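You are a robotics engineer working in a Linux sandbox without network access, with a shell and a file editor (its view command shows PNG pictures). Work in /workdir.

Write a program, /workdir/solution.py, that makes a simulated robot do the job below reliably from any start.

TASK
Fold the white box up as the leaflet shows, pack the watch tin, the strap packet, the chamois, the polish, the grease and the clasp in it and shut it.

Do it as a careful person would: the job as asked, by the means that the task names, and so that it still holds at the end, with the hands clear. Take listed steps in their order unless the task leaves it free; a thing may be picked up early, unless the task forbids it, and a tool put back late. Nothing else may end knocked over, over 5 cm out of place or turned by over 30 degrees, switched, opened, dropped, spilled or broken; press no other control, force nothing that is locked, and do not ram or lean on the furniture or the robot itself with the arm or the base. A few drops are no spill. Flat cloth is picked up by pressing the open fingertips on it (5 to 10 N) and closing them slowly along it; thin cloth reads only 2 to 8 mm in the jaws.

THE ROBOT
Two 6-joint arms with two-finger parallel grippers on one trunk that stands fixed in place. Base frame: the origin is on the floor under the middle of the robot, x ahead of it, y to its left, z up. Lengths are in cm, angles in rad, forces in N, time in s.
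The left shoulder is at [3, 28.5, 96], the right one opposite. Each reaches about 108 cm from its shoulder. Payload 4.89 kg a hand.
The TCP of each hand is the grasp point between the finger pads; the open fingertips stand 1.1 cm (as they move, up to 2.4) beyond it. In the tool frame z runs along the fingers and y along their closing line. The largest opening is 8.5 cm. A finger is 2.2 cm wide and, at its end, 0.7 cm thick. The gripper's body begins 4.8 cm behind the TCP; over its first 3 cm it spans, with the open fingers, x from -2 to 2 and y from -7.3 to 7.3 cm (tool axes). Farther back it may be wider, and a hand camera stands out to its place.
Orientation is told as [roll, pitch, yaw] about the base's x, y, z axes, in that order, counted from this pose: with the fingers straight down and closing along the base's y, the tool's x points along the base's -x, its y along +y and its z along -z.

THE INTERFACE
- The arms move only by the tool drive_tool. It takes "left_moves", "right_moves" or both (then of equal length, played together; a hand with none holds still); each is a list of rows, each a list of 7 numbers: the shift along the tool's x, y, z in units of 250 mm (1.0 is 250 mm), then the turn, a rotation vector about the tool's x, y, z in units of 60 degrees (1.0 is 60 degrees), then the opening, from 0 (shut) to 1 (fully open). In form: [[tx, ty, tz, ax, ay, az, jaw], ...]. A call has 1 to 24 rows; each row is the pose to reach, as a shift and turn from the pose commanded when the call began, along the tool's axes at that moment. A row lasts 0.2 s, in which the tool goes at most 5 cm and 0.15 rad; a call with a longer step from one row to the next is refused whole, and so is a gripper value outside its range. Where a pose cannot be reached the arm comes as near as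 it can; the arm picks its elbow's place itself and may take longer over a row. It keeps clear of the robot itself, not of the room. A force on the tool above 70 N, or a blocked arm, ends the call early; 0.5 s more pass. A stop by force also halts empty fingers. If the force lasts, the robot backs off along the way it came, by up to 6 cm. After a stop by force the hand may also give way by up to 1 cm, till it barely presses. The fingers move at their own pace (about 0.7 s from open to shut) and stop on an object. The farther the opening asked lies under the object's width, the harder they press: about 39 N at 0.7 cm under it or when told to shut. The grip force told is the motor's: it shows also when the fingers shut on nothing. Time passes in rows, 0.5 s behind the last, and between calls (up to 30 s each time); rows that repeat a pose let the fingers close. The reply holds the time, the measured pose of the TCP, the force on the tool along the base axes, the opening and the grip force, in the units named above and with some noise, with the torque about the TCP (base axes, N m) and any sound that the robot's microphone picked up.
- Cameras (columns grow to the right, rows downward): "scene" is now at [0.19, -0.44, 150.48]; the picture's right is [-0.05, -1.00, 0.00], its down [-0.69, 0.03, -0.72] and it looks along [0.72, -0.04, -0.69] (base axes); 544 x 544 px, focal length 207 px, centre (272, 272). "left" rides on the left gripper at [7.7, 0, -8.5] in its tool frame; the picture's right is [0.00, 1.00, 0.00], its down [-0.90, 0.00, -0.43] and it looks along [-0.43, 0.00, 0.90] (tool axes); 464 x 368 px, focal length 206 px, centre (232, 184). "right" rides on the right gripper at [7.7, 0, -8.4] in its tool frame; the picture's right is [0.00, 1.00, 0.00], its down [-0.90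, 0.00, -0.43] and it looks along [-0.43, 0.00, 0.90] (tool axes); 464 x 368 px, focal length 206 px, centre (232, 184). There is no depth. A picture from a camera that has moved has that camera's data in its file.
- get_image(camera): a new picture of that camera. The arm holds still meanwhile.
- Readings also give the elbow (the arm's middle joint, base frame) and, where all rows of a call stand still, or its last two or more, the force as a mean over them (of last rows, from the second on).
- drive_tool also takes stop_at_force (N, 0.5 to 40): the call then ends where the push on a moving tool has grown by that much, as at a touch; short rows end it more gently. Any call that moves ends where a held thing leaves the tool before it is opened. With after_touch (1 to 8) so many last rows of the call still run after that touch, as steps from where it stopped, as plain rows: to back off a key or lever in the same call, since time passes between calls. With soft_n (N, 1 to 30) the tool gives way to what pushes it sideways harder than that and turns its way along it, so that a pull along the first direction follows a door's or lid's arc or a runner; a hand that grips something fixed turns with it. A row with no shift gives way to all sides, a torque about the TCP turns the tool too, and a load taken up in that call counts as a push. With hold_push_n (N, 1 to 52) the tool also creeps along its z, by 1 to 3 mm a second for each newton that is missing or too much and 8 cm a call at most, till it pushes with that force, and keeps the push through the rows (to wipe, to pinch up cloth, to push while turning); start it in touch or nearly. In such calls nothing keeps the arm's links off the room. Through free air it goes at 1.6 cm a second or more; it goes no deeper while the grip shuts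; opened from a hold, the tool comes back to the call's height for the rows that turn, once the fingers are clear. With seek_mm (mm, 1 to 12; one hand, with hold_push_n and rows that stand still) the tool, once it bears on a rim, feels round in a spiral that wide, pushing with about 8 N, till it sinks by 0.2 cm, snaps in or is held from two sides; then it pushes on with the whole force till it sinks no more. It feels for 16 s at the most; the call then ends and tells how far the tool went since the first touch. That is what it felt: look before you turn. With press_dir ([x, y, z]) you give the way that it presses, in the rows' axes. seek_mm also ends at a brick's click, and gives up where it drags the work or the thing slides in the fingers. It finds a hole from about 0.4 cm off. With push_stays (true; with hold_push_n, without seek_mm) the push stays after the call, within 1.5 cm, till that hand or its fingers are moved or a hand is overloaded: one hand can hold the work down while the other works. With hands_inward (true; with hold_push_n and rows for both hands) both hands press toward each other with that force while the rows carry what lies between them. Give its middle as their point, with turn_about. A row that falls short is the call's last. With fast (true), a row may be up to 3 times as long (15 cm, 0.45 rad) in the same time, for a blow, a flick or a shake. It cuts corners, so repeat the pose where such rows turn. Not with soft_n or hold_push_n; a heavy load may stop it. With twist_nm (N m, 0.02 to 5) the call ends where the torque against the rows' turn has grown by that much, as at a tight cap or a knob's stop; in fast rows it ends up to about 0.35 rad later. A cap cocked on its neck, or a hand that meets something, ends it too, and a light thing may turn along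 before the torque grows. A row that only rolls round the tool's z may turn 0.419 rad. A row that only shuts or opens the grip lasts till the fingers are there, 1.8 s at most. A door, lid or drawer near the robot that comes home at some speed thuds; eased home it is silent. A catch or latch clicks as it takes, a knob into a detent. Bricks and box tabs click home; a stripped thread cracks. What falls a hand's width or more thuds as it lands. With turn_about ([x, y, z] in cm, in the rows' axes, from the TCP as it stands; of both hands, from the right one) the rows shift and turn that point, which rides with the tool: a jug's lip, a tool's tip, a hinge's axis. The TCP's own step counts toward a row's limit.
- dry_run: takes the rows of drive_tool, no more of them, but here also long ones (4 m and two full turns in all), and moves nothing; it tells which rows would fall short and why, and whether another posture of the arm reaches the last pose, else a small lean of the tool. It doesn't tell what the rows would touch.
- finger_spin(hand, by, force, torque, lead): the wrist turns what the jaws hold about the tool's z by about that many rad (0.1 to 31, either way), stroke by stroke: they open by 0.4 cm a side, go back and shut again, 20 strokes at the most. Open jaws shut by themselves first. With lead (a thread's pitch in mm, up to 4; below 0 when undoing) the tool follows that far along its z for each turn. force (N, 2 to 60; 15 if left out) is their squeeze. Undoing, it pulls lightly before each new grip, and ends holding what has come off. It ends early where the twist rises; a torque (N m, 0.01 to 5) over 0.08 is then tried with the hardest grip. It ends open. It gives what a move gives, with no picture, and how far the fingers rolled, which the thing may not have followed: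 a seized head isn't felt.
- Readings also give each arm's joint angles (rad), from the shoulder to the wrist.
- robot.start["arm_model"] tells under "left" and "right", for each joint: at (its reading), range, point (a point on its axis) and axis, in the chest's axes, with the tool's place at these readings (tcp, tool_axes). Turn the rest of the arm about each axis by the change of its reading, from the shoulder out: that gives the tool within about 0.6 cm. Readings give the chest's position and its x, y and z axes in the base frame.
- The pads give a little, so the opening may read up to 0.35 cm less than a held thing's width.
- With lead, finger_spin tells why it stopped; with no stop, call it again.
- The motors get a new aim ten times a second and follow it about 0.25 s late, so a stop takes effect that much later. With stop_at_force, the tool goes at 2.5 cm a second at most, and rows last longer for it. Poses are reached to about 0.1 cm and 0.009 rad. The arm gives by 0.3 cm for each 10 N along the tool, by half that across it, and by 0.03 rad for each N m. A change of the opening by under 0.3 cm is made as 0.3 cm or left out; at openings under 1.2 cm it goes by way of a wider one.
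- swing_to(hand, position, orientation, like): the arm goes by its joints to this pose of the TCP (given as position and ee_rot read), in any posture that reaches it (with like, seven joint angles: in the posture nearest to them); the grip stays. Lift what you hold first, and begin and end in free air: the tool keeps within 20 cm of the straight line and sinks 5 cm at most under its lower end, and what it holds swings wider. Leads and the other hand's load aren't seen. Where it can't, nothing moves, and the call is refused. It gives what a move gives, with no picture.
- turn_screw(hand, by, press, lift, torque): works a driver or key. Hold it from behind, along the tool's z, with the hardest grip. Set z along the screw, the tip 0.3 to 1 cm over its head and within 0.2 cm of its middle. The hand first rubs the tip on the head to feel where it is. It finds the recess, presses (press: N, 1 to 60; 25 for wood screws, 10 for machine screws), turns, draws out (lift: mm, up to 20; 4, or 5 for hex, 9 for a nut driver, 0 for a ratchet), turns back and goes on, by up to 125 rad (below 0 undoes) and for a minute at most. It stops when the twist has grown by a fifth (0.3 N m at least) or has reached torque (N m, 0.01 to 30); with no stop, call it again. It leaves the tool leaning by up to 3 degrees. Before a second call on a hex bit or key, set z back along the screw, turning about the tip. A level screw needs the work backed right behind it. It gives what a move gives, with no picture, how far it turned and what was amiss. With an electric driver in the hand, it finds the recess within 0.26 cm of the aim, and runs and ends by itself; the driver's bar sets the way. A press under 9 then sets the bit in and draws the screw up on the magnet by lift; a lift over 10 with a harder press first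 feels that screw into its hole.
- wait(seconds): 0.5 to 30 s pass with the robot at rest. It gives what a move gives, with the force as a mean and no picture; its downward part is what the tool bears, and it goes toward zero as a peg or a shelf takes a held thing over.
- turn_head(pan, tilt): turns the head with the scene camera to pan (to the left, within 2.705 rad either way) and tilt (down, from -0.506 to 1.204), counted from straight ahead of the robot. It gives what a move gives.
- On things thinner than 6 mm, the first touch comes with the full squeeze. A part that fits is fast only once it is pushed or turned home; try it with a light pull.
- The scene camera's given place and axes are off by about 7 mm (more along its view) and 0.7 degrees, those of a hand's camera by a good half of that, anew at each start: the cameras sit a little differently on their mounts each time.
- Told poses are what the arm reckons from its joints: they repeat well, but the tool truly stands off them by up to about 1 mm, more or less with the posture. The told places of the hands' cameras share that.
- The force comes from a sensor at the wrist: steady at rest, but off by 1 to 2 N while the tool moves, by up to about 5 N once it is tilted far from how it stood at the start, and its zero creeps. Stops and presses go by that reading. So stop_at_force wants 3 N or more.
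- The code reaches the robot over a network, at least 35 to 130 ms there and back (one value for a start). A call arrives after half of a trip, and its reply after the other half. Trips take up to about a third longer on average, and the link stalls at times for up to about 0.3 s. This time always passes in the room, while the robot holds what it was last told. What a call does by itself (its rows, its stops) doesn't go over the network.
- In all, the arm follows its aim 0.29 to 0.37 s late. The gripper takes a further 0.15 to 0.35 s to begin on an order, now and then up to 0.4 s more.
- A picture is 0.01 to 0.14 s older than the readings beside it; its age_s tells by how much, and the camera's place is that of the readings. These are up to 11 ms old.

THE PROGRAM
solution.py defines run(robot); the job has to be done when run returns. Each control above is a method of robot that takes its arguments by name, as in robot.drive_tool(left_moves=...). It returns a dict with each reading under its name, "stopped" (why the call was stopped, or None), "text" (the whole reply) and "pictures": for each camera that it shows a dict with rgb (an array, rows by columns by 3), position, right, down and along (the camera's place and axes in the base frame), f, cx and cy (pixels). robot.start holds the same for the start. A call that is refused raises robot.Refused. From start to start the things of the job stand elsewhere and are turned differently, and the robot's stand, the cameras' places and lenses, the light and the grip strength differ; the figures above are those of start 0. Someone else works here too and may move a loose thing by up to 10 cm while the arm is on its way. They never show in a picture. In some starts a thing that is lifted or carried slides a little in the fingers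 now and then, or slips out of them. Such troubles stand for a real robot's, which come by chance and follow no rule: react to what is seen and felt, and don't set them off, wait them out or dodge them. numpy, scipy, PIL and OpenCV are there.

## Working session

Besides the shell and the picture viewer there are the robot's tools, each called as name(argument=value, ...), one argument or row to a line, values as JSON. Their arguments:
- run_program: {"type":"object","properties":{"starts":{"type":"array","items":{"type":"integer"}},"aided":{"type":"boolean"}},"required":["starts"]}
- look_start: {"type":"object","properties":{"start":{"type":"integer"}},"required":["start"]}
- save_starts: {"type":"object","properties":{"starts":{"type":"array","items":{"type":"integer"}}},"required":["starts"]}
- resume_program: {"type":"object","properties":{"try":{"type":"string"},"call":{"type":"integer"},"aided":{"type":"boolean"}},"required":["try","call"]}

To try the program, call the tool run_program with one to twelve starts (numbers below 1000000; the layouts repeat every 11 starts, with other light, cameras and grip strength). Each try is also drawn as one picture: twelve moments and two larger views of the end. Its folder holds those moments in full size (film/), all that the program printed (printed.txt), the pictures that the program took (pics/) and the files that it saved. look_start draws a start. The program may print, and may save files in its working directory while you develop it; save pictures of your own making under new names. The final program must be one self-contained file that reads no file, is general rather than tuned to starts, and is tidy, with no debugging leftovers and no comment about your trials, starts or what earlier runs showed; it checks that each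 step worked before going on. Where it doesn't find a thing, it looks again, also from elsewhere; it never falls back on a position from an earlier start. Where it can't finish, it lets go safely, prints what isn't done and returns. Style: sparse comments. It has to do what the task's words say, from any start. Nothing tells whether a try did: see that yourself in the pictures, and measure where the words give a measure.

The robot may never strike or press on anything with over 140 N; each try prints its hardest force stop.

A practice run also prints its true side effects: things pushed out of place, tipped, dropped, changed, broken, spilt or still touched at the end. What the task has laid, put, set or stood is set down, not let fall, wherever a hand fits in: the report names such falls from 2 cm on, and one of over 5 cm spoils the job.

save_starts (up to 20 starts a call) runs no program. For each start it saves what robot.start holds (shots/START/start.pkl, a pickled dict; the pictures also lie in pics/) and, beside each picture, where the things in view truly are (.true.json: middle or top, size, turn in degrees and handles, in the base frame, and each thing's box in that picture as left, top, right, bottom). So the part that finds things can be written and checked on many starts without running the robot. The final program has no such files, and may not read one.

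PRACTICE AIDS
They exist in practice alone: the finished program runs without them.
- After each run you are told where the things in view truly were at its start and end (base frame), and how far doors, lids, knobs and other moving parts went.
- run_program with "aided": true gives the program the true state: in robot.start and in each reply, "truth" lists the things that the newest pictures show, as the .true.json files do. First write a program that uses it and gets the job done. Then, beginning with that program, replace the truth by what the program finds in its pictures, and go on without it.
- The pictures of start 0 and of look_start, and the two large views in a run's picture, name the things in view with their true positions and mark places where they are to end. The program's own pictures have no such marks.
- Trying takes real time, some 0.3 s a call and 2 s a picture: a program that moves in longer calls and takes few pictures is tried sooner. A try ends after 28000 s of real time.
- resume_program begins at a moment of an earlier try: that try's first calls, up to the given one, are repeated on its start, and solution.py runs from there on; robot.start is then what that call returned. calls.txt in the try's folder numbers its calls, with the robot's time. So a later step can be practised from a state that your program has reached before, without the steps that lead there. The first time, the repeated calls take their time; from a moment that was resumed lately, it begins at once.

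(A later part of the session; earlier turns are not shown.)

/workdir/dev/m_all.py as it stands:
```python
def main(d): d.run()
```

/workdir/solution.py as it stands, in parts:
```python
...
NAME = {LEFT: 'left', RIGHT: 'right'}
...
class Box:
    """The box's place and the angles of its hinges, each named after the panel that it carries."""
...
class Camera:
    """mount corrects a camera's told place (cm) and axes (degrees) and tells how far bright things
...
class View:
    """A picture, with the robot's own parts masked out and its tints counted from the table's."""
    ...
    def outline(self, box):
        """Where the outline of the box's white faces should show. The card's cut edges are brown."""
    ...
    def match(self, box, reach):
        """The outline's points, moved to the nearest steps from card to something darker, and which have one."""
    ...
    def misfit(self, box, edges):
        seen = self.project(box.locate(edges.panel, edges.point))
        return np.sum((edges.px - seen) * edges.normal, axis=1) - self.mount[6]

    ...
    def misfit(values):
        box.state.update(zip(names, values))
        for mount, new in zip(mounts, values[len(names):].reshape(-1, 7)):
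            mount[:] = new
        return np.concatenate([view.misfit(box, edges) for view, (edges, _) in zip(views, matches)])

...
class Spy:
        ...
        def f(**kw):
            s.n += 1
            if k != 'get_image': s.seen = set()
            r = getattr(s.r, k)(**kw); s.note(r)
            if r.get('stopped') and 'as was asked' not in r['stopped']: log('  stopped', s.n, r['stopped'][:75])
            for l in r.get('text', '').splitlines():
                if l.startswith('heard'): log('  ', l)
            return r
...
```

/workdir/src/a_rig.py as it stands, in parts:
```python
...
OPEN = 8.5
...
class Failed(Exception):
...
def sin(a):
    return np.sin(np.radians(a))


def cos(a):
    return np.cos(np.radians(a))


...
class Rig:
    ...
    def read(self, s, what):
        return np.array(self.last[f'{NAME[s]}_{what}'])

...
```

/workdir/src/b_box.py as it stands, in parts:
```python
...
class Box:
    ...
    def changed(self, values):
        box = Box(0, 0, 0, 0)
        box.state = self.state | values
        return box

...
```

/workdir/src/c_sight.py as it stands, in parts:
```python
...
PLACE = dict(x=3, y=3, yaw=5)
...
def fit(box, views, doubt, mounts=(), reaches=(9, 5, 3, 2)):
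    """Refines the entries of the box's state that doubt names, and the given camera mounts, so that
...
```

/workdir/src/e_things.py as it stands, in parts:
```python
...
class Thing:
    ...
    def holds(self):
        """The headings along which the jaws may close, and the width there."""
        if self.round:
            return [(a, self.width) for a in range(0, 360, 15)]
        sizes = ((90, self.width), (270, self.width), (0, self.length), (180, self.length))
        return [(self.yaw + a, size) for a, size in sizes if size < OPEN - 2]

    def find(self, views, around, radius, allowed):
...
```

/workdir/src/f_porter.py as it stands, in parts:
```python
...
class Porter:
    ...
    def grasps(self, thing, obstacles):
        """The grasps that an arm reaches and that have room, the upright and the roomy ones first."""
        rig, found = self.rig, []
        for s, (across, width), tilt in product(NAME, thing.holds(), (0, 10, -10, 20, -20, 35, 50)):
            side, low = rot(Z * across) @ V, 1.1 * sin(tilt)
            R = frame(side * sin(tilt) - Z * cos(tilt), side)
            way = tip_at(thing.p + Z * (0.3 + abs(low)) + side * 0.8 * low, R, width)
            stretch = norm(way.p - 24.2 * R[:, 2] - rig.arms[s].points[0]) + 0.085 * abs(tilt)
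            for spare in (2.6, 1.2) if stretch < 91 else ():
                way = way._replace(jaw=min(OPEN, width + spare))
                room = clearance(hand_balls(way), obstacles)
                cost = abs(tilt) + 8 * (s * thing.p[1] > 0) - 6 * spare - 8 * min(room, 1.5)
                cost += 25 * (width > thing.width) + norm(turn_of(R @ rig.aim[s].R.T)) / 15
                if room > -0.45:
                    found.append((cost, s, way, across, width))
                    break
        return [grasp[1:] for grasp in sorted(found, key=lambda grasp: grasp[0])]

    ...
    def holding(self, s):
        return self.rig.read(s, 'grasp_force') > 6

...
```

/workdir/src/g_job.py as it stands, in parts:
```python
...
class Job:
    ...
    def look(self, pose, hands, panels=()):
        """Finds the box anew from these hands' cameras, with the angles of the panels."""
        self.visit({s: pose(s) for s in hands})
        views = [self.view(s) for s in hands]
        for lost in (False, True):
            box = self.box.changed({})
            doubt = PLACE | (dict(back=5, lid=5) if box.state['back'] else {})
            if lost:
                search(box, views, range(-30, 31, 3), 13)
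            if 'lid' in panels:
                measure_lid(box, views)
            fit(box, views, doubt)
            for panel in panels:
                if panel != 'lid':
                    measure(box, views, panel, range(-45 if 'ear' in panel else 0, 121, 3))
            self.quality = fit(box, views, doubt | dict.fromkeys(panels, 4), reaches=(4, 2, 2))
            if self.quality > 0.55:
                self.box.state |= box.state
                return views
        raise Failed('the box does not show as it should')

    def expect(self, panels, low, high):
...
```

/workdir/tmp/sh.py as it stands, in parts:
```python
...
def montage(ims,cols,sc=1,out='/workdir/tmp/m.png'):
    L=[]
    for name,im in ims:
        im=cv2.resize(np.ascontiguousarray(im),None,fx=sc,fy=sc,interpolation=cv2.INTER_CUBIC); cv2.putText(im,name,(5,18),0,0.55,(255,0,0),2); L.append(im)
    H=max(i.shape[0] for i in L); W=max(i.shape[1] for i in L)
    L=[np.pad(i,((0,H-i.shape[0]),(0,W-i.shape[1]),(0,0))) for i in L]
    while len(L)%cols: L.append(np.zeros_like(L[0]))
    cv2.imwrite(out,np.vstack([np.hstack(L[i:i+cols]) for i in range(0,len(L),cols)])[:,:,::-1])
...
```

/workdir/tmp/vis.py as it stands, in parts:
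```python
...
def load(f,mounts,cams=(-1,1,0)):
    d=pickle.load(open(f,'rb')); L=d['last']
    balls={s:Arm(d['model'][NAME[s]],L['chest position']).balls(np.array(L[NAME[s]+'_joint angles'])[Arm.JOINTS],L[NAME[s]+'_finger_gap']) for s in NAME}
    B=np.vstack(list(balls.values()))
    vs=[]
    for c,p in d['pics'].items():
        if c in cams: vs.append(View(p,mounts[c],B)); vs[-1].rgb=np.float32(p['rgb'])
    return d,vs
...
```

```bash
cd /workdir; cat runs/050*/log.txt | cut -c1-200
```

```text
== find the blank and the things call 0 t 0.0 cpu 0
 q 0.97 x=79.37 y=-10.16 z=74.06 yaw=11.85 [ 59.75 -64.25] [124.   55.5] err [0.08 0.03 0.06] 0.1  [ 0.08  0.39 -0.05 -0.    0.02  0.06 -0.21] [-0.3  -0.31  0.63  0.05  0.05  0.16 -0.15]
   watch tin 31 score 1.14 [ 97.25 -44.25  74.06] [-0.25 -0.05] 0 
   strap packet 31 score 0.68 [ 81.75 -37.5   74.06] [-0.25 -0.1 ] -1 
   chamois 31 score 0.94 [95.5  23.75 74.06] [-0.3   0.05] -1 
   polish 31 score 0.57 [ 62.   -10.5   74.06] [ 0.  -0.3] 0 
   grease 31 score 0.53 [76.5  43.25 74.06] [-0.1  -0.05] 0 
   clasp 31 score 0.84 [75.5  29.5  74.06] [-0.1  0. ] -3 
== fold up the first side call 31 t 44.2 cpu 12
 look 34 over_blank q 1.00 79.4 -10.2 11.8 err [0.1  0.01 0.06] 0.0 
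== set the polish aside call 34 t 55.7 cpu 12
   polish 36 score 0.82 [ 61.9  -10.2   74.06] [-0.1  0. ] 0 
   convey right tilt 0 jaw 6.4 turn -26 to [ 65.   -38.    76.66] 4
    grip 3.75 17.2
    grip 3.75 17.6
    grip 3.75 17.6
   polish 44 score 0.83 [ 64.9  -38.    74.06] [-0.1  0. ] 0 
== set the clasp aside call 45 t 74.1 cpu 12
   clasp 47 score 0.92 [75.6  29.7  74.06] [0.  0.2] 0 
   convey left tilt 0 jaw 5.2 turn 1 to [75.5  31.   76.77] 4
    grip 2.6 17.9
    grip 2.6 17.3
    grip 2.6 17.3
   clasp 55 score 0.95 [75.2  31.   74.06] [-0.1  0.1] 2 
 look 59 over_blank q 1.00 79.4 -10.2 11.8 err [0.08 0.02 0.06] 0.0 
    touch 15 74.52 [-0.6 -1.4  0.3]
 look 66 over_blank q 1.00 72.7 -10.1 8.2 err [ 0.05 -0.03  0.06] 0.2 
    touch 15 74.54 [-1.1 -0.9  1.1]
 look 73 over_blank q 1.00 71.6 -10.0 7.6 err [ 0.08 -0.02  0.06] -0.1 
    touch 28 74.76 [-0.4  0.1  0.5]
 look 79 over_blank q 0.99 71.6 -10.2 7.6 err [ 0.03 -0.19  0.06] -0.1 
 look 84 over_blank q 0.86 71.8 -9.9 6.7 SL=81 err [0.02 0.06 0.06] -0.2 
== fold up the second side call 85 t 153.0 cpu 14
 look 88 over_blank q 0.90 71.7 -10.0 6.6 err [-0.06 -0.01  0.06] -0.3 
 look 98 over_tray q 0.90 62.6 0.2 -89.8 err [-0.09 -0.04  0.06] 0.2 
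    touch 15 74.5 [-0.2 -0.5  0.4]
 look 104 over_tray q 0.95 62.8 0.1 -89.8 err [0.02 0.06 0.06] 0.2 
 look 109 over_tray q 0.85 62.8 0.1 -89.8 SR=80 err [-0.03  0.05  0.06] 0.2 
== fold in the right ears call 110 t 209.2 cpu 15
 look 113 over_tray q 0.84 62.7 0.3 -89.9 err [-0.08 -0.03  0.06] 0.1 
    touch 15 74.53 [-0.4 -0.7  0.4]
 look 119 over_tray q 0.91 62.9 0.1 -89.9 SR=80 err [0.08 0.05 0.06] 0.1 
 look 126 over_tray q 0.90 62.9 0.1 -90.0 SR=73 ERb=90 ERf=84 err [0.06 0.04 0.06] -0.0 
== fold in the left ears call 127 t 248.0 cpu 16
 look 130 over_tray q 0.90 62.9 0.2 -90.0 err [0.02 0.11 0.06] -0.0 
    touch 15 74.53 [-1.1 -1.1  0.8]
 look 136 over_tray q 0.84 62.8 0.3 -90.0 SL=80 err [-0.08 -0.1   0.06] 0.0 
 look 143 over_tray q 0.85 62.8 0.3 -89.8 SL=75 ELb=87 ELf=84 err [-0.1  -0.18  0.06] 0.2 ELb=87/90
== roll the front wall over and lock it call 144 t 284.9 cpu 16
 look 147 over_tray q 0.84 62.9 0.1 -89.8 err [0.06 0.04 0.06] 0.2 ELb=87/90
    touch 15 74.52 [ 0.2 -1.1  1.6]
 look 156 over_tray q 0.79 63.1 0.1 -89.8 err [-0.01  0.08  0.06] 0.2 SL=88/92 ELb=87/90
  stopped 163 stopped in row 8 (right hand): the held thing left the tool; the commanded 
  stopped 166 stopped in row 3 (right hand): the held thing left the tool; the commanded 
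   heard: click, click
  stopped 177 stopped in row 4 (left hand): the held thing left the tool; the commanded p
 look 181 over_tray q 0.76 63.1 0.2 -89.3 err [0.02 0.02 0.06] -0.1 ELb=87/90 ERf=84/90
== raise the back wall and the lid call 181 t 368.4 cpu 17
 look 184 over_tray q 0.76 63.1 0.2 -89.3 err [-0.    0.01  0.06] -0.1 ELb=87/90 ERf=84/90
 look 203 beside_box q 0.81 70.0 0.2 -90.0 lid=32 back=41 err [0.06 0.02 0.06] -0.0 
== bend the flap call 203 t 412.5 cpu 19
 look 206 beside_box q 0.75 70.0 0.3 -90.1 lid=31 back=41 err [0.05 0.03 0.06] -0.1 
 look 216 beside_box q 0.68 70.0 0.3 -90.0 lid=32 flap=60 back=41 err [0.02 0.03 0.06] -0.0 
== fold in the wings call 216 t 445.0 cpu 22
 look 219 beside_box q 0.67 70.0 0.3 -90.0 lid=32 back=41 err [0.02 0.03 0.06] -0.0 
 look 239 beside_box q 0.63 70.1 0.3 -90.2 lid=32 WL=91 WR=92 back=42 err [-0.02 -0.04  0.06] -0.2 
== pack the watch tin call 239 t 514.0 cpu 26
 look 242 beside_box q 0.66 70.1 0.3 -90.2 err [-0.03 -0.04  0.06] -0.2 
   watch tin 244 score 1.19 [ 97.35 -44.25  74.06] [-0.15 -0.05] 0 
   convey right tilt 10 jaw 8.0 turn 90 to [68.14 -4.86 76.86] 6
    grip 5.36 17.6
 look 250 beside_box q 0.45 70.1 0.3 -90.2 err [-0.03 -0.04  0.06] -0.2 top=87/95 inner=92/84 ELf=84/90 ERf=84/90
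    grip 5.36 17.5
FAILED the box does not show as it should ['pack:1458', 'convey:1551', 'convey:1318', 'adjust:1447', 'look:1536', 'look:1219']
== pack the watch tin call 257 t 546.2 cpu 27
 look 260 beside_box q 0.62 70.1 0.3 -90.3 err [-0.03 -0.04  0.06] -0.3 
== pack the strap packet call 260 t 548.4 cpu 27
 look 263 beside_box q 0.61 70.1 0.3 -90.2 err [-0.02 -0.05  0.06] -0.2 
   strap packet 265 score 0.90 [ 82.05 -37.5   74.06] [ 0.05 -0.1 ] -1 
   convey right tilt 0 jaw 5.4 turn 27 to [69.06  3.83 77.05] 6
    grip 2.76 5.2
FAILED the jaws missed the strap packet ['pack:1458', 'convey:1551', 'convey:1312', 'take:1097']
== pack the strap packet call 273 t 567.5 cpu 28
 look 276 beside_box q 0.66 70.0 0.3 -90.2 err [-0.01 -0.06  0.06] -0.2 
   strap packet 278 score 0.87 [ 82.15 -37.6   74.06] [ 0.05 -0.1 ] 0 
   convey right tilt 0 jaw 5.4 turn 27 to [69.05  3.82 77.05] 6
    grip 2.76 5.0
FAILED the jaws missed the strap packet ['pack:1458', 'convey:1551', 'convey:1312', 'take:1097']
== pack the strap packet call 286 t 587.3 cpu 29
 look 289 beside_box q 0.61 70.0 0.4 -90.2 err [-0.07 -0.05  0.06] -0.2 
   strap packet 291 score 0.89 [ 82.25 -37.7   74.06] [ 0.05 -0.2 ] 0 
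   convey right tilt 0 jaw 5.4 turn 27 to [69.06  3.87 77.05] 6
    grip 2.76 5.1
FAILED the jaws missed the strap packet ['pack:1458', 'convey:1551', 'convey:1312', 'take:1097']
== pack the strap packet call 299 t 607.1 cpu 30
 look 302 beside_box q 0.61 70.0 0.3 -90.2 err [-0.04 -0.06  0.06] -0.2 
   strap packet 304 score 0.88 [ 82.35 -37.8   74.06] [-0.05 -0.2 ] 0 
   convey right tilt 0 jaw 5.4 turn 27 to [69.06  3.84 77.05] 6
    grip 2.76 5.2
FAILED the jaws missed the strap packet ['pack:1458', 'convey:1551', 'convey:1312', 'take:1097']
end 312 626.8 cpu 31
```

View /workdir/runs/050_start3/film.png

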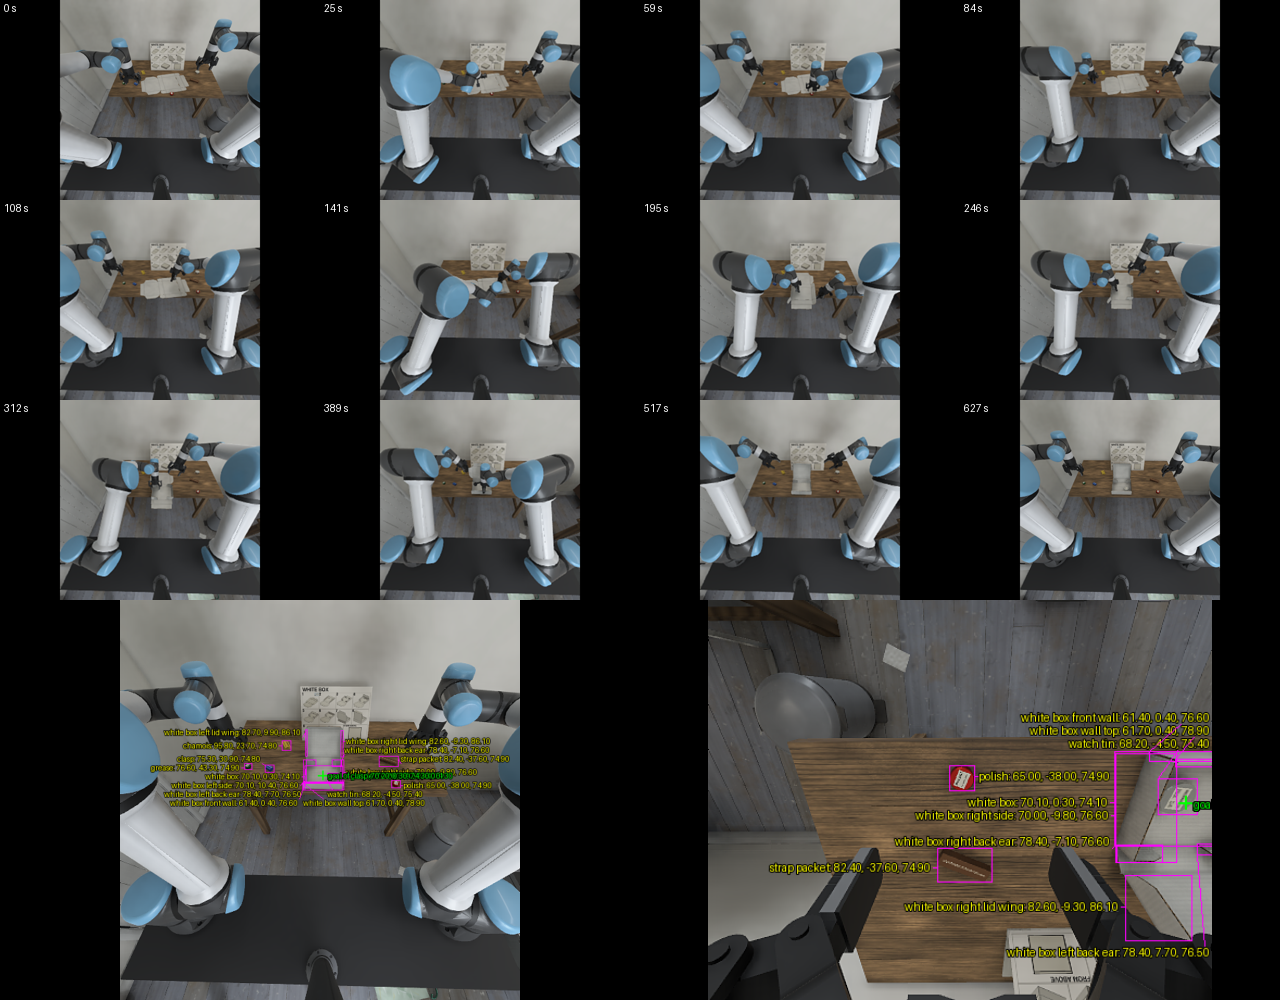

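```bash
cd /workdir; for d in runs/048_* runs/050*; do echo $d $(stat -c '%y' $d/film.png | cut -c12-19) $(ls -tr --time-style=+%T -l $d/pics | sed -n '2p;$p' | awk '{print $6}'); done; python3 - <<'E'
import pickle
m=pickle.load(open('runs/050_start3/meta.pkl','rb'))
T={}
for v in m: T.update(v['truth'])
for k in ('watch tin','strap packet','chamois','polish','grease','clasp','white box inside'): print(T[k])
print([(v['n'],v['s']) for v in m][-30:])
E
sed -n '266,273p' runs/050_start3/calls.txt | cut -c1-260; cat tmp/sh.py; cat tmp/vis.py | head -40
```

```text
runs/048_start2 00:00:00 00:00:00 00:00:00
runs/048_start7 00:00:00 00:00:00 00:00:00
runs/048_start9 00:00:00 00:00:00 00:00:00
runs/050_start3 00:00:00 00:00:00 00:00:00
{'name': 'watch tin', 'centre': [68.2, -4.5, 75.4], 'size': [5.4, 5.4, 2.1], 'yaw': -7.0, 'tilt': 0, 'foot_top_z': [74.3, 76.4]}
{'name': 'strap packet', 'centre': [82.4, -37.6, 74.9], 'size': [10.0, 2.8, 1.8], 'yaw': 63.0, 'tilt': 0, 'foot_top_z': [74.0, 75.8]}
{'name': 'chamois', 'centre': [95.8, 23.7, 74.8], 'size': [6.2, 3.6, 1.7], 'yaw': -155.0, 'tilt': 0, 'foot_top_z': [74.0, 75.7]}
{'name': 'polish', 'centre': [65.0, -38.0, 74.9], 'size': [3.8, 3.8, 1.7], 'yaw': 159.0, 'tilt': 0, 'foot_top_z': [74.0, 75.7]}
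{'name': 'grease', 'centre': [76.6, 43.3, 74.9], 'size': [3.4, 3.4, 1.7], 'yaw': 162.0, 'tilt': 0, 'foot_top_z': [74.0, 75.7]}
{'name': 'clasp', 'centre': [75.3, 30.9, 74.8], 'size': [4.0, 2.6, 1.7], 'yaw': -125.0, 'tilt': 0, 'foot_top_z': [74.0, 75.7]}
{'name': 'white box inside', 'top': [70.2, 0.3, 74.3], 'size': [17.6, 13.6], 'yaw': -90.0}
[(181, 1), (184, 1), (202, -1), (203, 1), (205, -1), (206, 1), (215, -1), (216, 1), (218, -1), (219, 1), (238, -1), (239, 1), (241, -1), (242, 1), (244, 1), (250, -1), (259, -1), (260, 1), (262, -1), (263, 1), (265, 1), (275, -1), (276, 1), (278, 1), (288, -1), (289, 1), (291, 1), (301, -1), (302, 1), (304, 1)]
266 555.1 s drive_tool
267 557.4 s drive_tool
268 559.0 s drive_tool
269 560.3 s drive_tool
270 561.5 s drive_tool
271 562.6 s drive_tool
272 564.8 s drive_tool
273 567.5 s drive_tool
import sys, pickle, numpy as np, cv2
def montage(ims,cols,sc=1,out='/workdir/tmp/m.png'):
    L=[]
    for name,im in ims:
        im=cv2.resize(np.ascontiguousarray(im),None,fx=sc,fy=sc,interpolation=cv2.INTER_CUBIC); cv2.putText(im,name,(5,18),0,0.55,(255,0,0),2); L.append(im)
    H=max(i.shape[0] for i in L); W=max(i.shape[1] for i in L)
    L=[np.pad(i,((0,H-i.shape[0]),(0,W-i.shape[1]),(0,0))) for i in L]
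    while len(L)%cols: L.append(np.zeros_like(L[0]))
    cv2.imwrite(out,np.vstack([np.hstack(L[i:i+cols]) for i in range(0,len(L),cols)])[:,:,::-1])
if __name__=='__main__':
    ims=[]
    for f in sys.argv[3:]:
        for c,p in pickle.load(open(f,'rb'))['pics'].items():
            if c: ims.append((f.split('/')[-1][:-4]+' %d'%c,p['rgb']))
    montage(ims,int(sys.argv[2]),float(sys.argv[1]))
import sys,glob,time; sys.path[:0]=['/workdir','/workdir/tmp']
from solution import *
from sh import montage
def load(f,mounts,cams=(-1,1,0)):
    d=pickle.load(open(f,'rb')); L=d['last']
    balls={s:Arm(d['model'][NAME[s]],L['chest position']).balls(np.array(L[NAME[s]+'_joint angles'])[Arm.JOINTS],L[NAME[s]+'_finger_gap']) for s in NAME}
    B=np.vstack(list(balls.values()))
    vs=[]
    for c,p in d['pics'].items():
        if c in cams: vs.append(View(p,mounts[c],B)); vs[-1].rgb=np.float32(p['rgb'])
    return d,vs
def draw(v,box,sc=2):
    im=cv2.resize((v.rgb*(0.5+0.5*v.free[...,None])).astype(np.uint8),None,fx=sc,fy=sc,interpolation=cv2.INTER_CUBIC)
    e,ok=v.match(box,2); o=v.outline(box); r=v.misfit(box,e)
    for p,k,x in zip(o.px,ok,r): cv2.circle(im,tuple(np.int32((p+0.5)*sc*16-8)),int(9*sc),(0,255,0) if k and abs(x)<1 else (255,255,0) if k else (255,0,0),-1,cv2.LINE_AA,4)
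    return im
def calib(run,verbose=True):
    mounts={c:Camera() for c in (-1,1,0)}; views=[]
    for f in sorted(glob.glob(run+'/*survey.pkl')+glob.glob(run+'/*tour.pkl')):
        d,v=load(f,mounts,(-1,1)); views+=v
    box=Box(80,0,74,0); t=time.time()
    search(box,views,range(0,360,4),30); t1=time.time(); c=fmt(box.state)
    q0=fit(box,views,PLACE,reaches=(12,8))
    q=fit(box,views,PLACE|dict(z=1),[mounts[-1].mount,mounts[1].mount],(9,6,4,3,2,2))
    if verbose: print(run,c,'|',fmt(box.state),'| true',fmt(d['box']),'q %.2f %.2f t %.1f %.1f'%(q0,q,t1-t,time.time()-t1)); print('   ',mounts[-1].mount,mounts[1].mount)
    return box,views,mounts
if __name__=='__main__':
    for run in sys.argv[1:]:
        box,views,mounts=calib(run)
        print('    rms',np.array([np.std((lambda e,ok:v.misfit(box,e)[ok])(*v.match(box,2))) for v in views]))
    montage([('',draw(views[k],box)) for k in (0,3,8,13)],2)
```

```bash
cd /workdir; ls runs/050_start3 runs/050_start3/pics | head -30; cat runs/050_start3/pics/250_left.json; cat > tmp/rv.py <<'E'
import sys,glob,time,json,pickle; sys.path[:0]=['/workdir','/workdir/tmp']
from solution import *
from sh import montage
from PIL import Image
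class Run:
    def __init__(s,name):
        s.dir=glob.glob(f'/workdir/runs/{name}*')[0]; s.meta={m['n']:m for m in pickle.load(open(s.dir+'/meta.pkl','rb'))}
        s.last=list(s.meta.values())[-1]
    def pic(s,n):
        m=s.meta[n]; f=glob.glob(f'{s.dir}/pics/{n:03d}_{NAME[m["s"]]}.png')[0]; j=json.load(open(f[:-3]+'json'))
        j['rgb']=np.array(Image.open(f).convert('RGB')); return j
    def view(s,n):
        m=s.meta[n]; c=Camera(); c.mount,c.wood=s.last['cams'][m['s']]; p=s.pic(n)
        v=View(p,c,m['balls']); v.rgb=np.float32(p['rgb']); return v
    def box(s,n,after=False):
        ns=sorted(s.meta); k=ns.index(n)
        if after:
            while k+1<len(ns) and s.meta[ns[k]]['box']==s.meta[n]['box']: k+=1
        b=Box(0,0,0,0); b.state=dict(s.meta[ns[k]]['box']); return b
def draw(v,box,sc=2):
    im=cv2.resize((v.rgb*(0.5+0.5*v.free[...,None])).astype(np.uint8),None,fx=sc,fy=sc,interpolation=cv2.INTER_CUBIC)
    e,ok=v.match(box,2); o=v.outline(box); r=v.misfit(box,e)
    for p,k,x in zip(o.px,ok,r): cv2.circle(im,tuple(np.int32((p+0.5)*sc*16-8)),int(9*sc),(0,255,0) if k and abs(x)<1 else (255,255,0) if k else (255,0,0),-1,cv2.LINE_AA,4)
    return im
if __name__=='__main__':
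    r=Run(sys.argv[1]); sc=float(sys.argv[2])
    montage([(a,draw(r.view(int(a)),r.box(int(a),True),sc)) if a[0]!='r' else (a,cv2.resize(r.pic(int(a[1:]))['rgb'],None,fx=sc,fy=sc,interpolation=cv2.INTER_CUBIC)) for a in sys.argv[4:]],int(sys.argv[3]))
E
python3 tmp/rv.py 050 1.4 2 250 259 260 r244
```

```text
runs/050_start3:
calls.txt
film
film.png
log.txt
meta.pkl
pics
printed.txt
solution.py
state_0.pkl
state_110.pkl
state_127.pkl
state_144.pkl
state_181.pkl
state_203.pkl
state_216.pkl
state_239.pkl
state_257.pkl
state_260.pkl
state_273.pkl
state_286.pkl
state_299.pkl
state_31.pkl
state_34.pkl
state_45.pkl
state_85.pkl

runs/050_start3/pics:
000_left.json
000_left.pngcat: runs/050_start3/pics/250_left.json: No such file or directory
Traceback (most recent call last):
  File "/workdir/tmp/rv.py", line 27, in <module>
    montage([(a,draw(r.view(int(a)),r.box(int(a),True),sc)) if a[0]!='r' else (a,cv2.resize(r.pic(int(a[1:]))['rgb'],None,fx=sc,fy=sc,interpolation=cv2.INTER_CUBIC)) for a in sys.argv[4:]],int(sys.argv[3]))
                     ~~~~~~^^^^^^^^
  File "/workdir/tmp/rv.py", line 13, in view
    m=s.meta[n]; c=Camera(); c.mount,c.wood=s.last['cams'][m['s']]; p=s.pic(n)
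                                                                      ~~~~~^^^
  File "/workdir/tmp/rv.py", line 10, in pic
    m=s.meta[n]; f=glob.glob(f'{s.dir}/pics/{n:03d}_{NAME[m["s"]]}.png')[0]; j=json.load(open(f[:-3]+'json'))
                   ~~~~~~~~~~~~~~~~~~~~~~~~~~~~~~~~~~~~~~~~~~~~~~~~~~~~~^^^
IndexError: list index out of range
```

```bash
cd /workdir; ls runs/050_start3/pics | grep png | tr '\n' ' '; grep -c get_image runs/050_start3/calls.txt; grep get_image runs/050_start3/calls.txt | awk '{print $1}' | tr '\n' ' '; cat runs/050_start3/pics/002_left.json
```

```text
000_left.png 000_right.png 000_scene.png 002_left.png 003_right.png 005_left.png 006_right.png 009_left.png 010_right.png 012_left.png 013_right.png 017_left.png 020_left.png 022_left.png 025_left.png 029_right.png 031_right.png 034_right.png 036_right.png 042_right.png 044_right.png 055_right.png 058_left.png 069_left.png 074_right.png 083_right.png 092_right.png 099_left.png 106_left.png 111_left.png 122_left.png 129_right.png 136_right.png 140_left.png 147_right.png 156_right.png 160_right.png 167_left.png 175_left.png 179_right.png 190_right.png 218_right.png 221_right.png 241_left.png 242_right.png 244_left.png 245_right.png 255_left.png 256_right.png 258_left.png 259_right.png 280_left.png 281_right.png 284_left.png 285_right.png 287_right.png 293_left.png 303_left.png 304_right.png 306_left.png 307_right.png 309_right.png 319_left.png 320_right.png 322_right.png 333_left.png 334_right.png 336_right.png 347_left.png 348_right.png 350_right.png 68
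2 3 5 6 8 9 11 12 15 17 19 21 24 26 28 30 34 36 44 47 55 59 66 73 79 84 88 98 104 109 113 119 126 130 136 143 147 156 181 184 202 203 205 206 215 216 218 219 238 239 241 242 244 250 259 260 262 263 265 275 276 278 288 289 291 301 302 304 {"position": [63.99, 22.16, 114.03], "right": [-0.0001, 0.9968, -0.0796], "down": [0.9179, 0.0316, 0.3954], "along": [0.3967, -0.073, -0.9151], "f": 205.9, "cx": 232.0, "cy": 184.0, "age_s": 0.11}
```

```bash
cd /workdir; python3 - <<'E'
s=open('tmp/rv.py').read()
s=s.replace("        s.last=list(s.meta.values())[-1]","        s.last=list(s.meta.values())[-1]; F=[f for f in sorted(glob.glob(s.dir+'/pics/*.png')) if '/000_' not in f]; assert len(F)>=len(s.meta),(len(F),len(s.meta)); s.files=dict(zip(s.meta,F[len(F)-len(s.meta):]))")
s=s.replace("f=glob.glob(f'{s.dir}/pics/{n:03d}_{NAME[m[\"s\"]]}.png')[0]","f=s.files[n]; assert NAME[m['s']] in f")
open('tmp/rv.py','w').write(s)
E
python3 tmp/rv.py 050 1.4 2 250 259 260 r244
```

```text
(no output)
```

View /workdir/tmp/m.png

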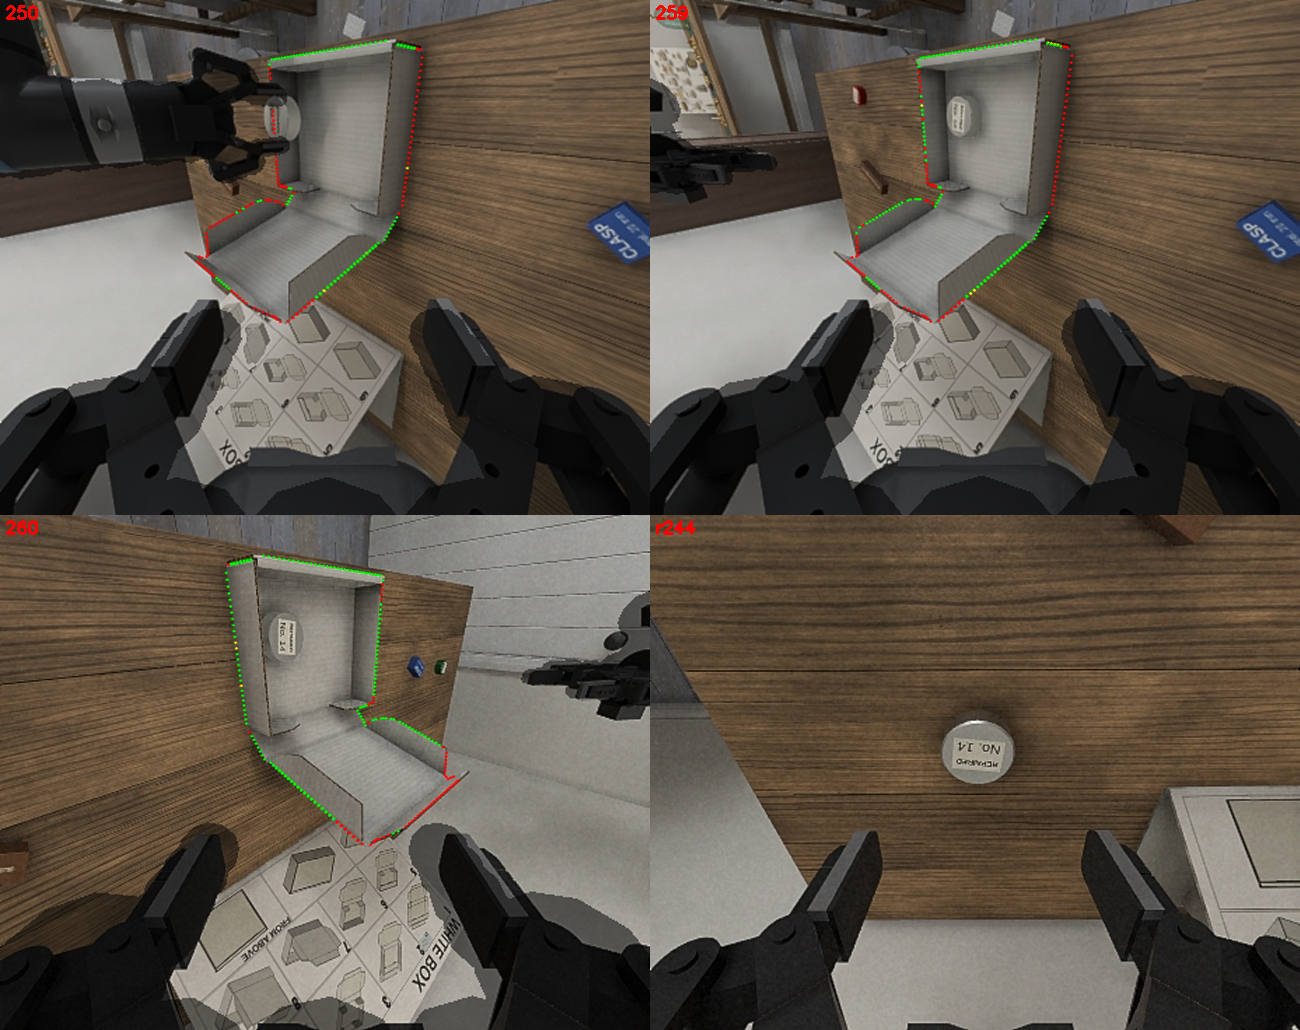

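```bash
cd /workdir; python3 - <<'E'
import json,glob,numpy as np
for k in range(23):
    T={}
    for f in glob.glob(f'shots/{k}/pics/*.true.json'):
        d=json.load(open(f))
        for t in (d if isinstance(d,list) else d['things']): T[t['name']]=t
    print(k,' '.join(f"{n[:5]}={T[n]['centre'][0]:.0f},{T[n]['centre'][1]:.0f},{T[n]['yaw']:.0f}" for n in ('white box','watch tin','strap packet','chamois','polish','grease','clasp') if n in T))
E
```

```text
0 white=76,-7,-23 watch=98,-51,47 strap=83,-53,75 chamo=82,33,13 polis=77,-36,-19 greas=94,29,21 clasp=67,23,-130
1 white=79,-3,-17 watch=103,-36,122 strap=64,-35,-87 chamo=91,44,-1 polis=84,-30,-79 greas=97,32,-74 clasp=81,41,172
2 white=82,-6,31 watch=78,-31,-5 strap=79,-43,-50 chamo=73,32,-79 polis=91,-36,71 greas=83,51,-53 clasp=78,40,-70
3 white=79,-10,12 watch=98,-44,-96 strap=82,-37,64 chamo=96,24,-155 polis=62,-10,-176 greas=77,43,162 clasp=76,30,-126
4 white=81,-9,-11 watch=94,-31,118 strap=76,-36,7 chamo=93,36,-180 polis=92,-42,163 greas=70,37,-24 clasp=67,13,-37
5 white=78,0,-14 watch=94,-28,-13 strap=79,-30,124 chamo=92,45,43 polis=70,-30,-115 greas=100,31,-34 clasp=67,23,156
6 white=79,-6,-6 watch=74,-40,-82 strap=97,-36,-95 chamo=81,47,127 polis=73,-31,178 greas=88,30,180 clasp=70,30,-81
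7 white=80,-16,20 watch=69,-41,115 strap=89,-53,77 chamo=86,20,157 polis=94,-39,37 greas=95,5,-38 clasp=85,27,-130
8 white=82,1,-4 watch=97,-32,-63 strap=72,-23,122 chamo=91,51,62 polis=66,-38,45 greas=82,40,-2 clasp=73,37,-96
9 white=79,-12,161 watch=94,-42,161 strap=79,-52,118 chamo=88,31,-20 polis=98,-49,-106 greas=108,15,-146 clasp=70,31,-128
10 white=75,-19,-17 watch=68,-44,-146 strap=72,-57,-100 chamo=88,31,-138 polis=65,-55,-154 greas=76,20,-161 clasp=64,3,140
11 white=76,-7,-23 watch=98,-51,47 strap=83,-53,75 chamo=82,33,13 polis=77,-36,-19 greas=94,29,21 clasp=67,23,-130
12 white=79,-3,-17 watch=103,-36,122 strap=64,-35,-87 chamo=91,44,-1 polis=84,-30,-79 greas=97,32,-74 clasp=81,41,172
13 white=82,-6,31 watch=78,-31,-5 strap=79,-43,-50 chamo=73,32,-79 polis=91,-36,71 greas=83,51,-53 clasp=78,40,-70
14 white=79,-10,12 watch=98,-44,-96 strap=82,-37,64 chamo=96,24,-155 polis=62,-10,-176 greas=77,43,162 clasp=76,30,-126
15 white=81,-9,-11 watch=94,-31,118 strap=76,-36,7 chamo=93,36,-180 polis=92,-42,163 greas=70,37,-24 clasp=67,13,-37
16 white=78,0,-14 watch=94,-28,-13 strap=79,-30,124 chamo=92,45,43 polis=70,-30,-115 greas=100,31,-34 clasp=67,23,156
17 white=79,-6,-6 watch=74,-40,-82 strap=97,-36,-95 chamo=81,47,127 polis=73,-31,178 greas=88,30,180 clasp=70,30,-81
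18 white=80,-17,20 watch=69,-41,115 strap=89,-53,77 chamo=86,20,157 polis=94,-39,37 greas=95,5,-38 clasp=85,27,-130
19 white=82,1,-4 watch=97,-32,-63 strap=72,-23,122 chamo=91,51,62 polis=66,-38,45 greas=82,40,-2 clasp=73,37,-96
20 white=79,-12,161 watch=94,-42,161 strap=79,-52,118 chamo=88,31,-20 polis=98,-49,-106 greas=108,15,-146 clasp=70,31,-128
21 white=75,-19,-17 watch=68,-44,-146 strap=72,-57,-100 chamo=88,31,-138 polis=65,-55,-154 greas=76,20,-161 clasp=64,3,140
22 white=76,-7,-23 watch=98,-51,47 strap=83,-53,75 chamo=82,33,13 polis=77,-36,-19 greas=94,29,21 clasp=67,23,-130
```

View /workdir/shots/6/pics/000_scene.png

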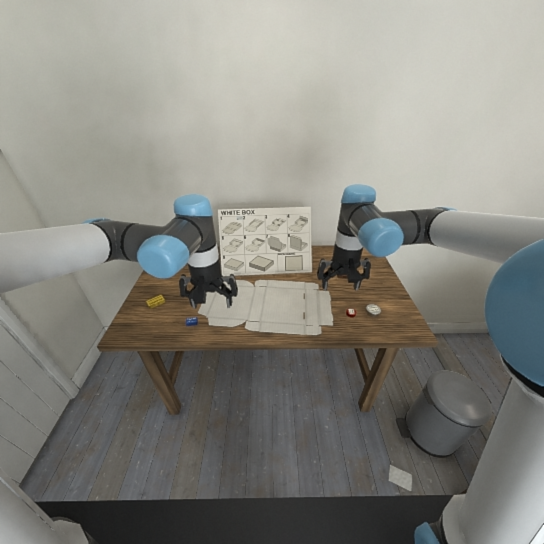

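```bash
cd /workdir; python3 - <<'E'
import re
def sub(f,a,b):
    s=open(f).read(); assert s.count(a)==1,(f,a,s.count(a)); open(f,'w').write(s.replace(a,b))
sub('src/e_things.py','''        """The headings along which the jaws may close, and the width there."""
        if self.round:
            return [(a, self.width) for a in range(0, 360, 15)]
        sizes = ((90, self.width), (270, self.width), (0, self.length), (180, self.length))
        return [(self.yaw + a, size) for a, size in sizes if size < OPEN - 2]
''','''        """The headings along which the jaws may close, the width that they hold and the opening that
        they need. A long packet taken askew turns into line."""
        w = self.width
        if self.round:
            return [(a, w, w) for a in range(0, 360, 15)]
        holds = [(90, w, w), (0, self.length, self.length)]
        if self.length > OPEN - 2:
            holds = [(90 + skew, w, (w + 2.2 * abs(sin(skew))) / cos(skew)) for skew in (0, 30, -30, 45, -45)]
        return [(self.yaw + a + flip, width, span) for a, width, span in holds for flip in (0, 180)]
''')
sub('src/f_porter.py',"for s, (across, width), tilt in product","for s, (across, width, span), tilt in product")
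sub('src/f_porter.py',"way._replace(jaw=min(OPEN, width + spare))","way._replace(jaw=min(OPEN, span + spare))")
sub('src/f_porter.py',"cost += 25 * (width > thing.width) +","cost += 12 * (span - thing.width) +")
sub('src/f_porter.py',"'grasp_force') > 6","'grasp_force') > 2")
sub('src/g_job.py','''        views = [self.view(s) for s in hands]
        for lost in (False, True):
            box = self.box.changed({})
            doubt = PLACE | (dict(back=5, lid=5) if box.state['back'] else {})
''','''        views, fits = [self.view(s) for s in hands], []
        doubt = PLACE | (dict(back=5, lid=5) if self.box.state['back'] else {})
        for lost in (False, True):
            box = self.box.changed({})
''')
sub('src/g_job.py','''            self.quality = fit(box, views, doubt | dict.fromkeys(panels, 4), reaches=(4, 2, 2))
            if self.quality > 0.55:
                self.box.state |= box.state
                return views
        raise Failed('the box does not show as it should')
''','''            fits.append((fit(box, views, doubt | dict.fromkeys(panels, 4), reaches=(4, 2, 2)), box))
            if fits[0][0] > 0.58:
                break
        self.quality, box = max(fits, key=lambda found: found[0])
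        if self.quality < 0.36:
            raise Failed('the box does not show as it should')
        self.box.state |= box.state
        return views
''')
E
./mk.sh dev/d1.py dev/m_all.py; python3 dev/fake.py 6 | cut -c1-200
```

```text
== start 6
table [ 59.75 -59.38] [123.75  60.62] 99.0
   convey left tilt 0 jaw 6.0 turn 3 to [88.   34.   76.64] 4
   convey left tilt 0 jaw 5.2 turn 5 to [70.5 36.  76.7] 4
   convey right tilt 0 jaw 8.0 turn -90 to [68.1  -5.   76.64] 6
   convey right tilt 10 jaw 7.103332099679081 turn 35 to [69.    3.24 77.14] 6
   convey left tilt 0 jaw 5.4 turn -30 to [69.    3.5  76.99] 6
   convey left tilt 0 jaw 6.2 turn 53 to [74.1   4.2  76.92] 6
   convey right tilt 0 jaw 6.4 turn 0 to [73.4  -4.8  76.89] 6
   convey left tilt 0 jaw 6.0 turn 0 to [65.2   3.8  76.94] 6
   convey left tilt 0 jaw 5.2 turn -14 to [73.7 -0.2 77. ] 6
The box is folded, packed and shut.
t 657.1 calls 289 cpu 8
```

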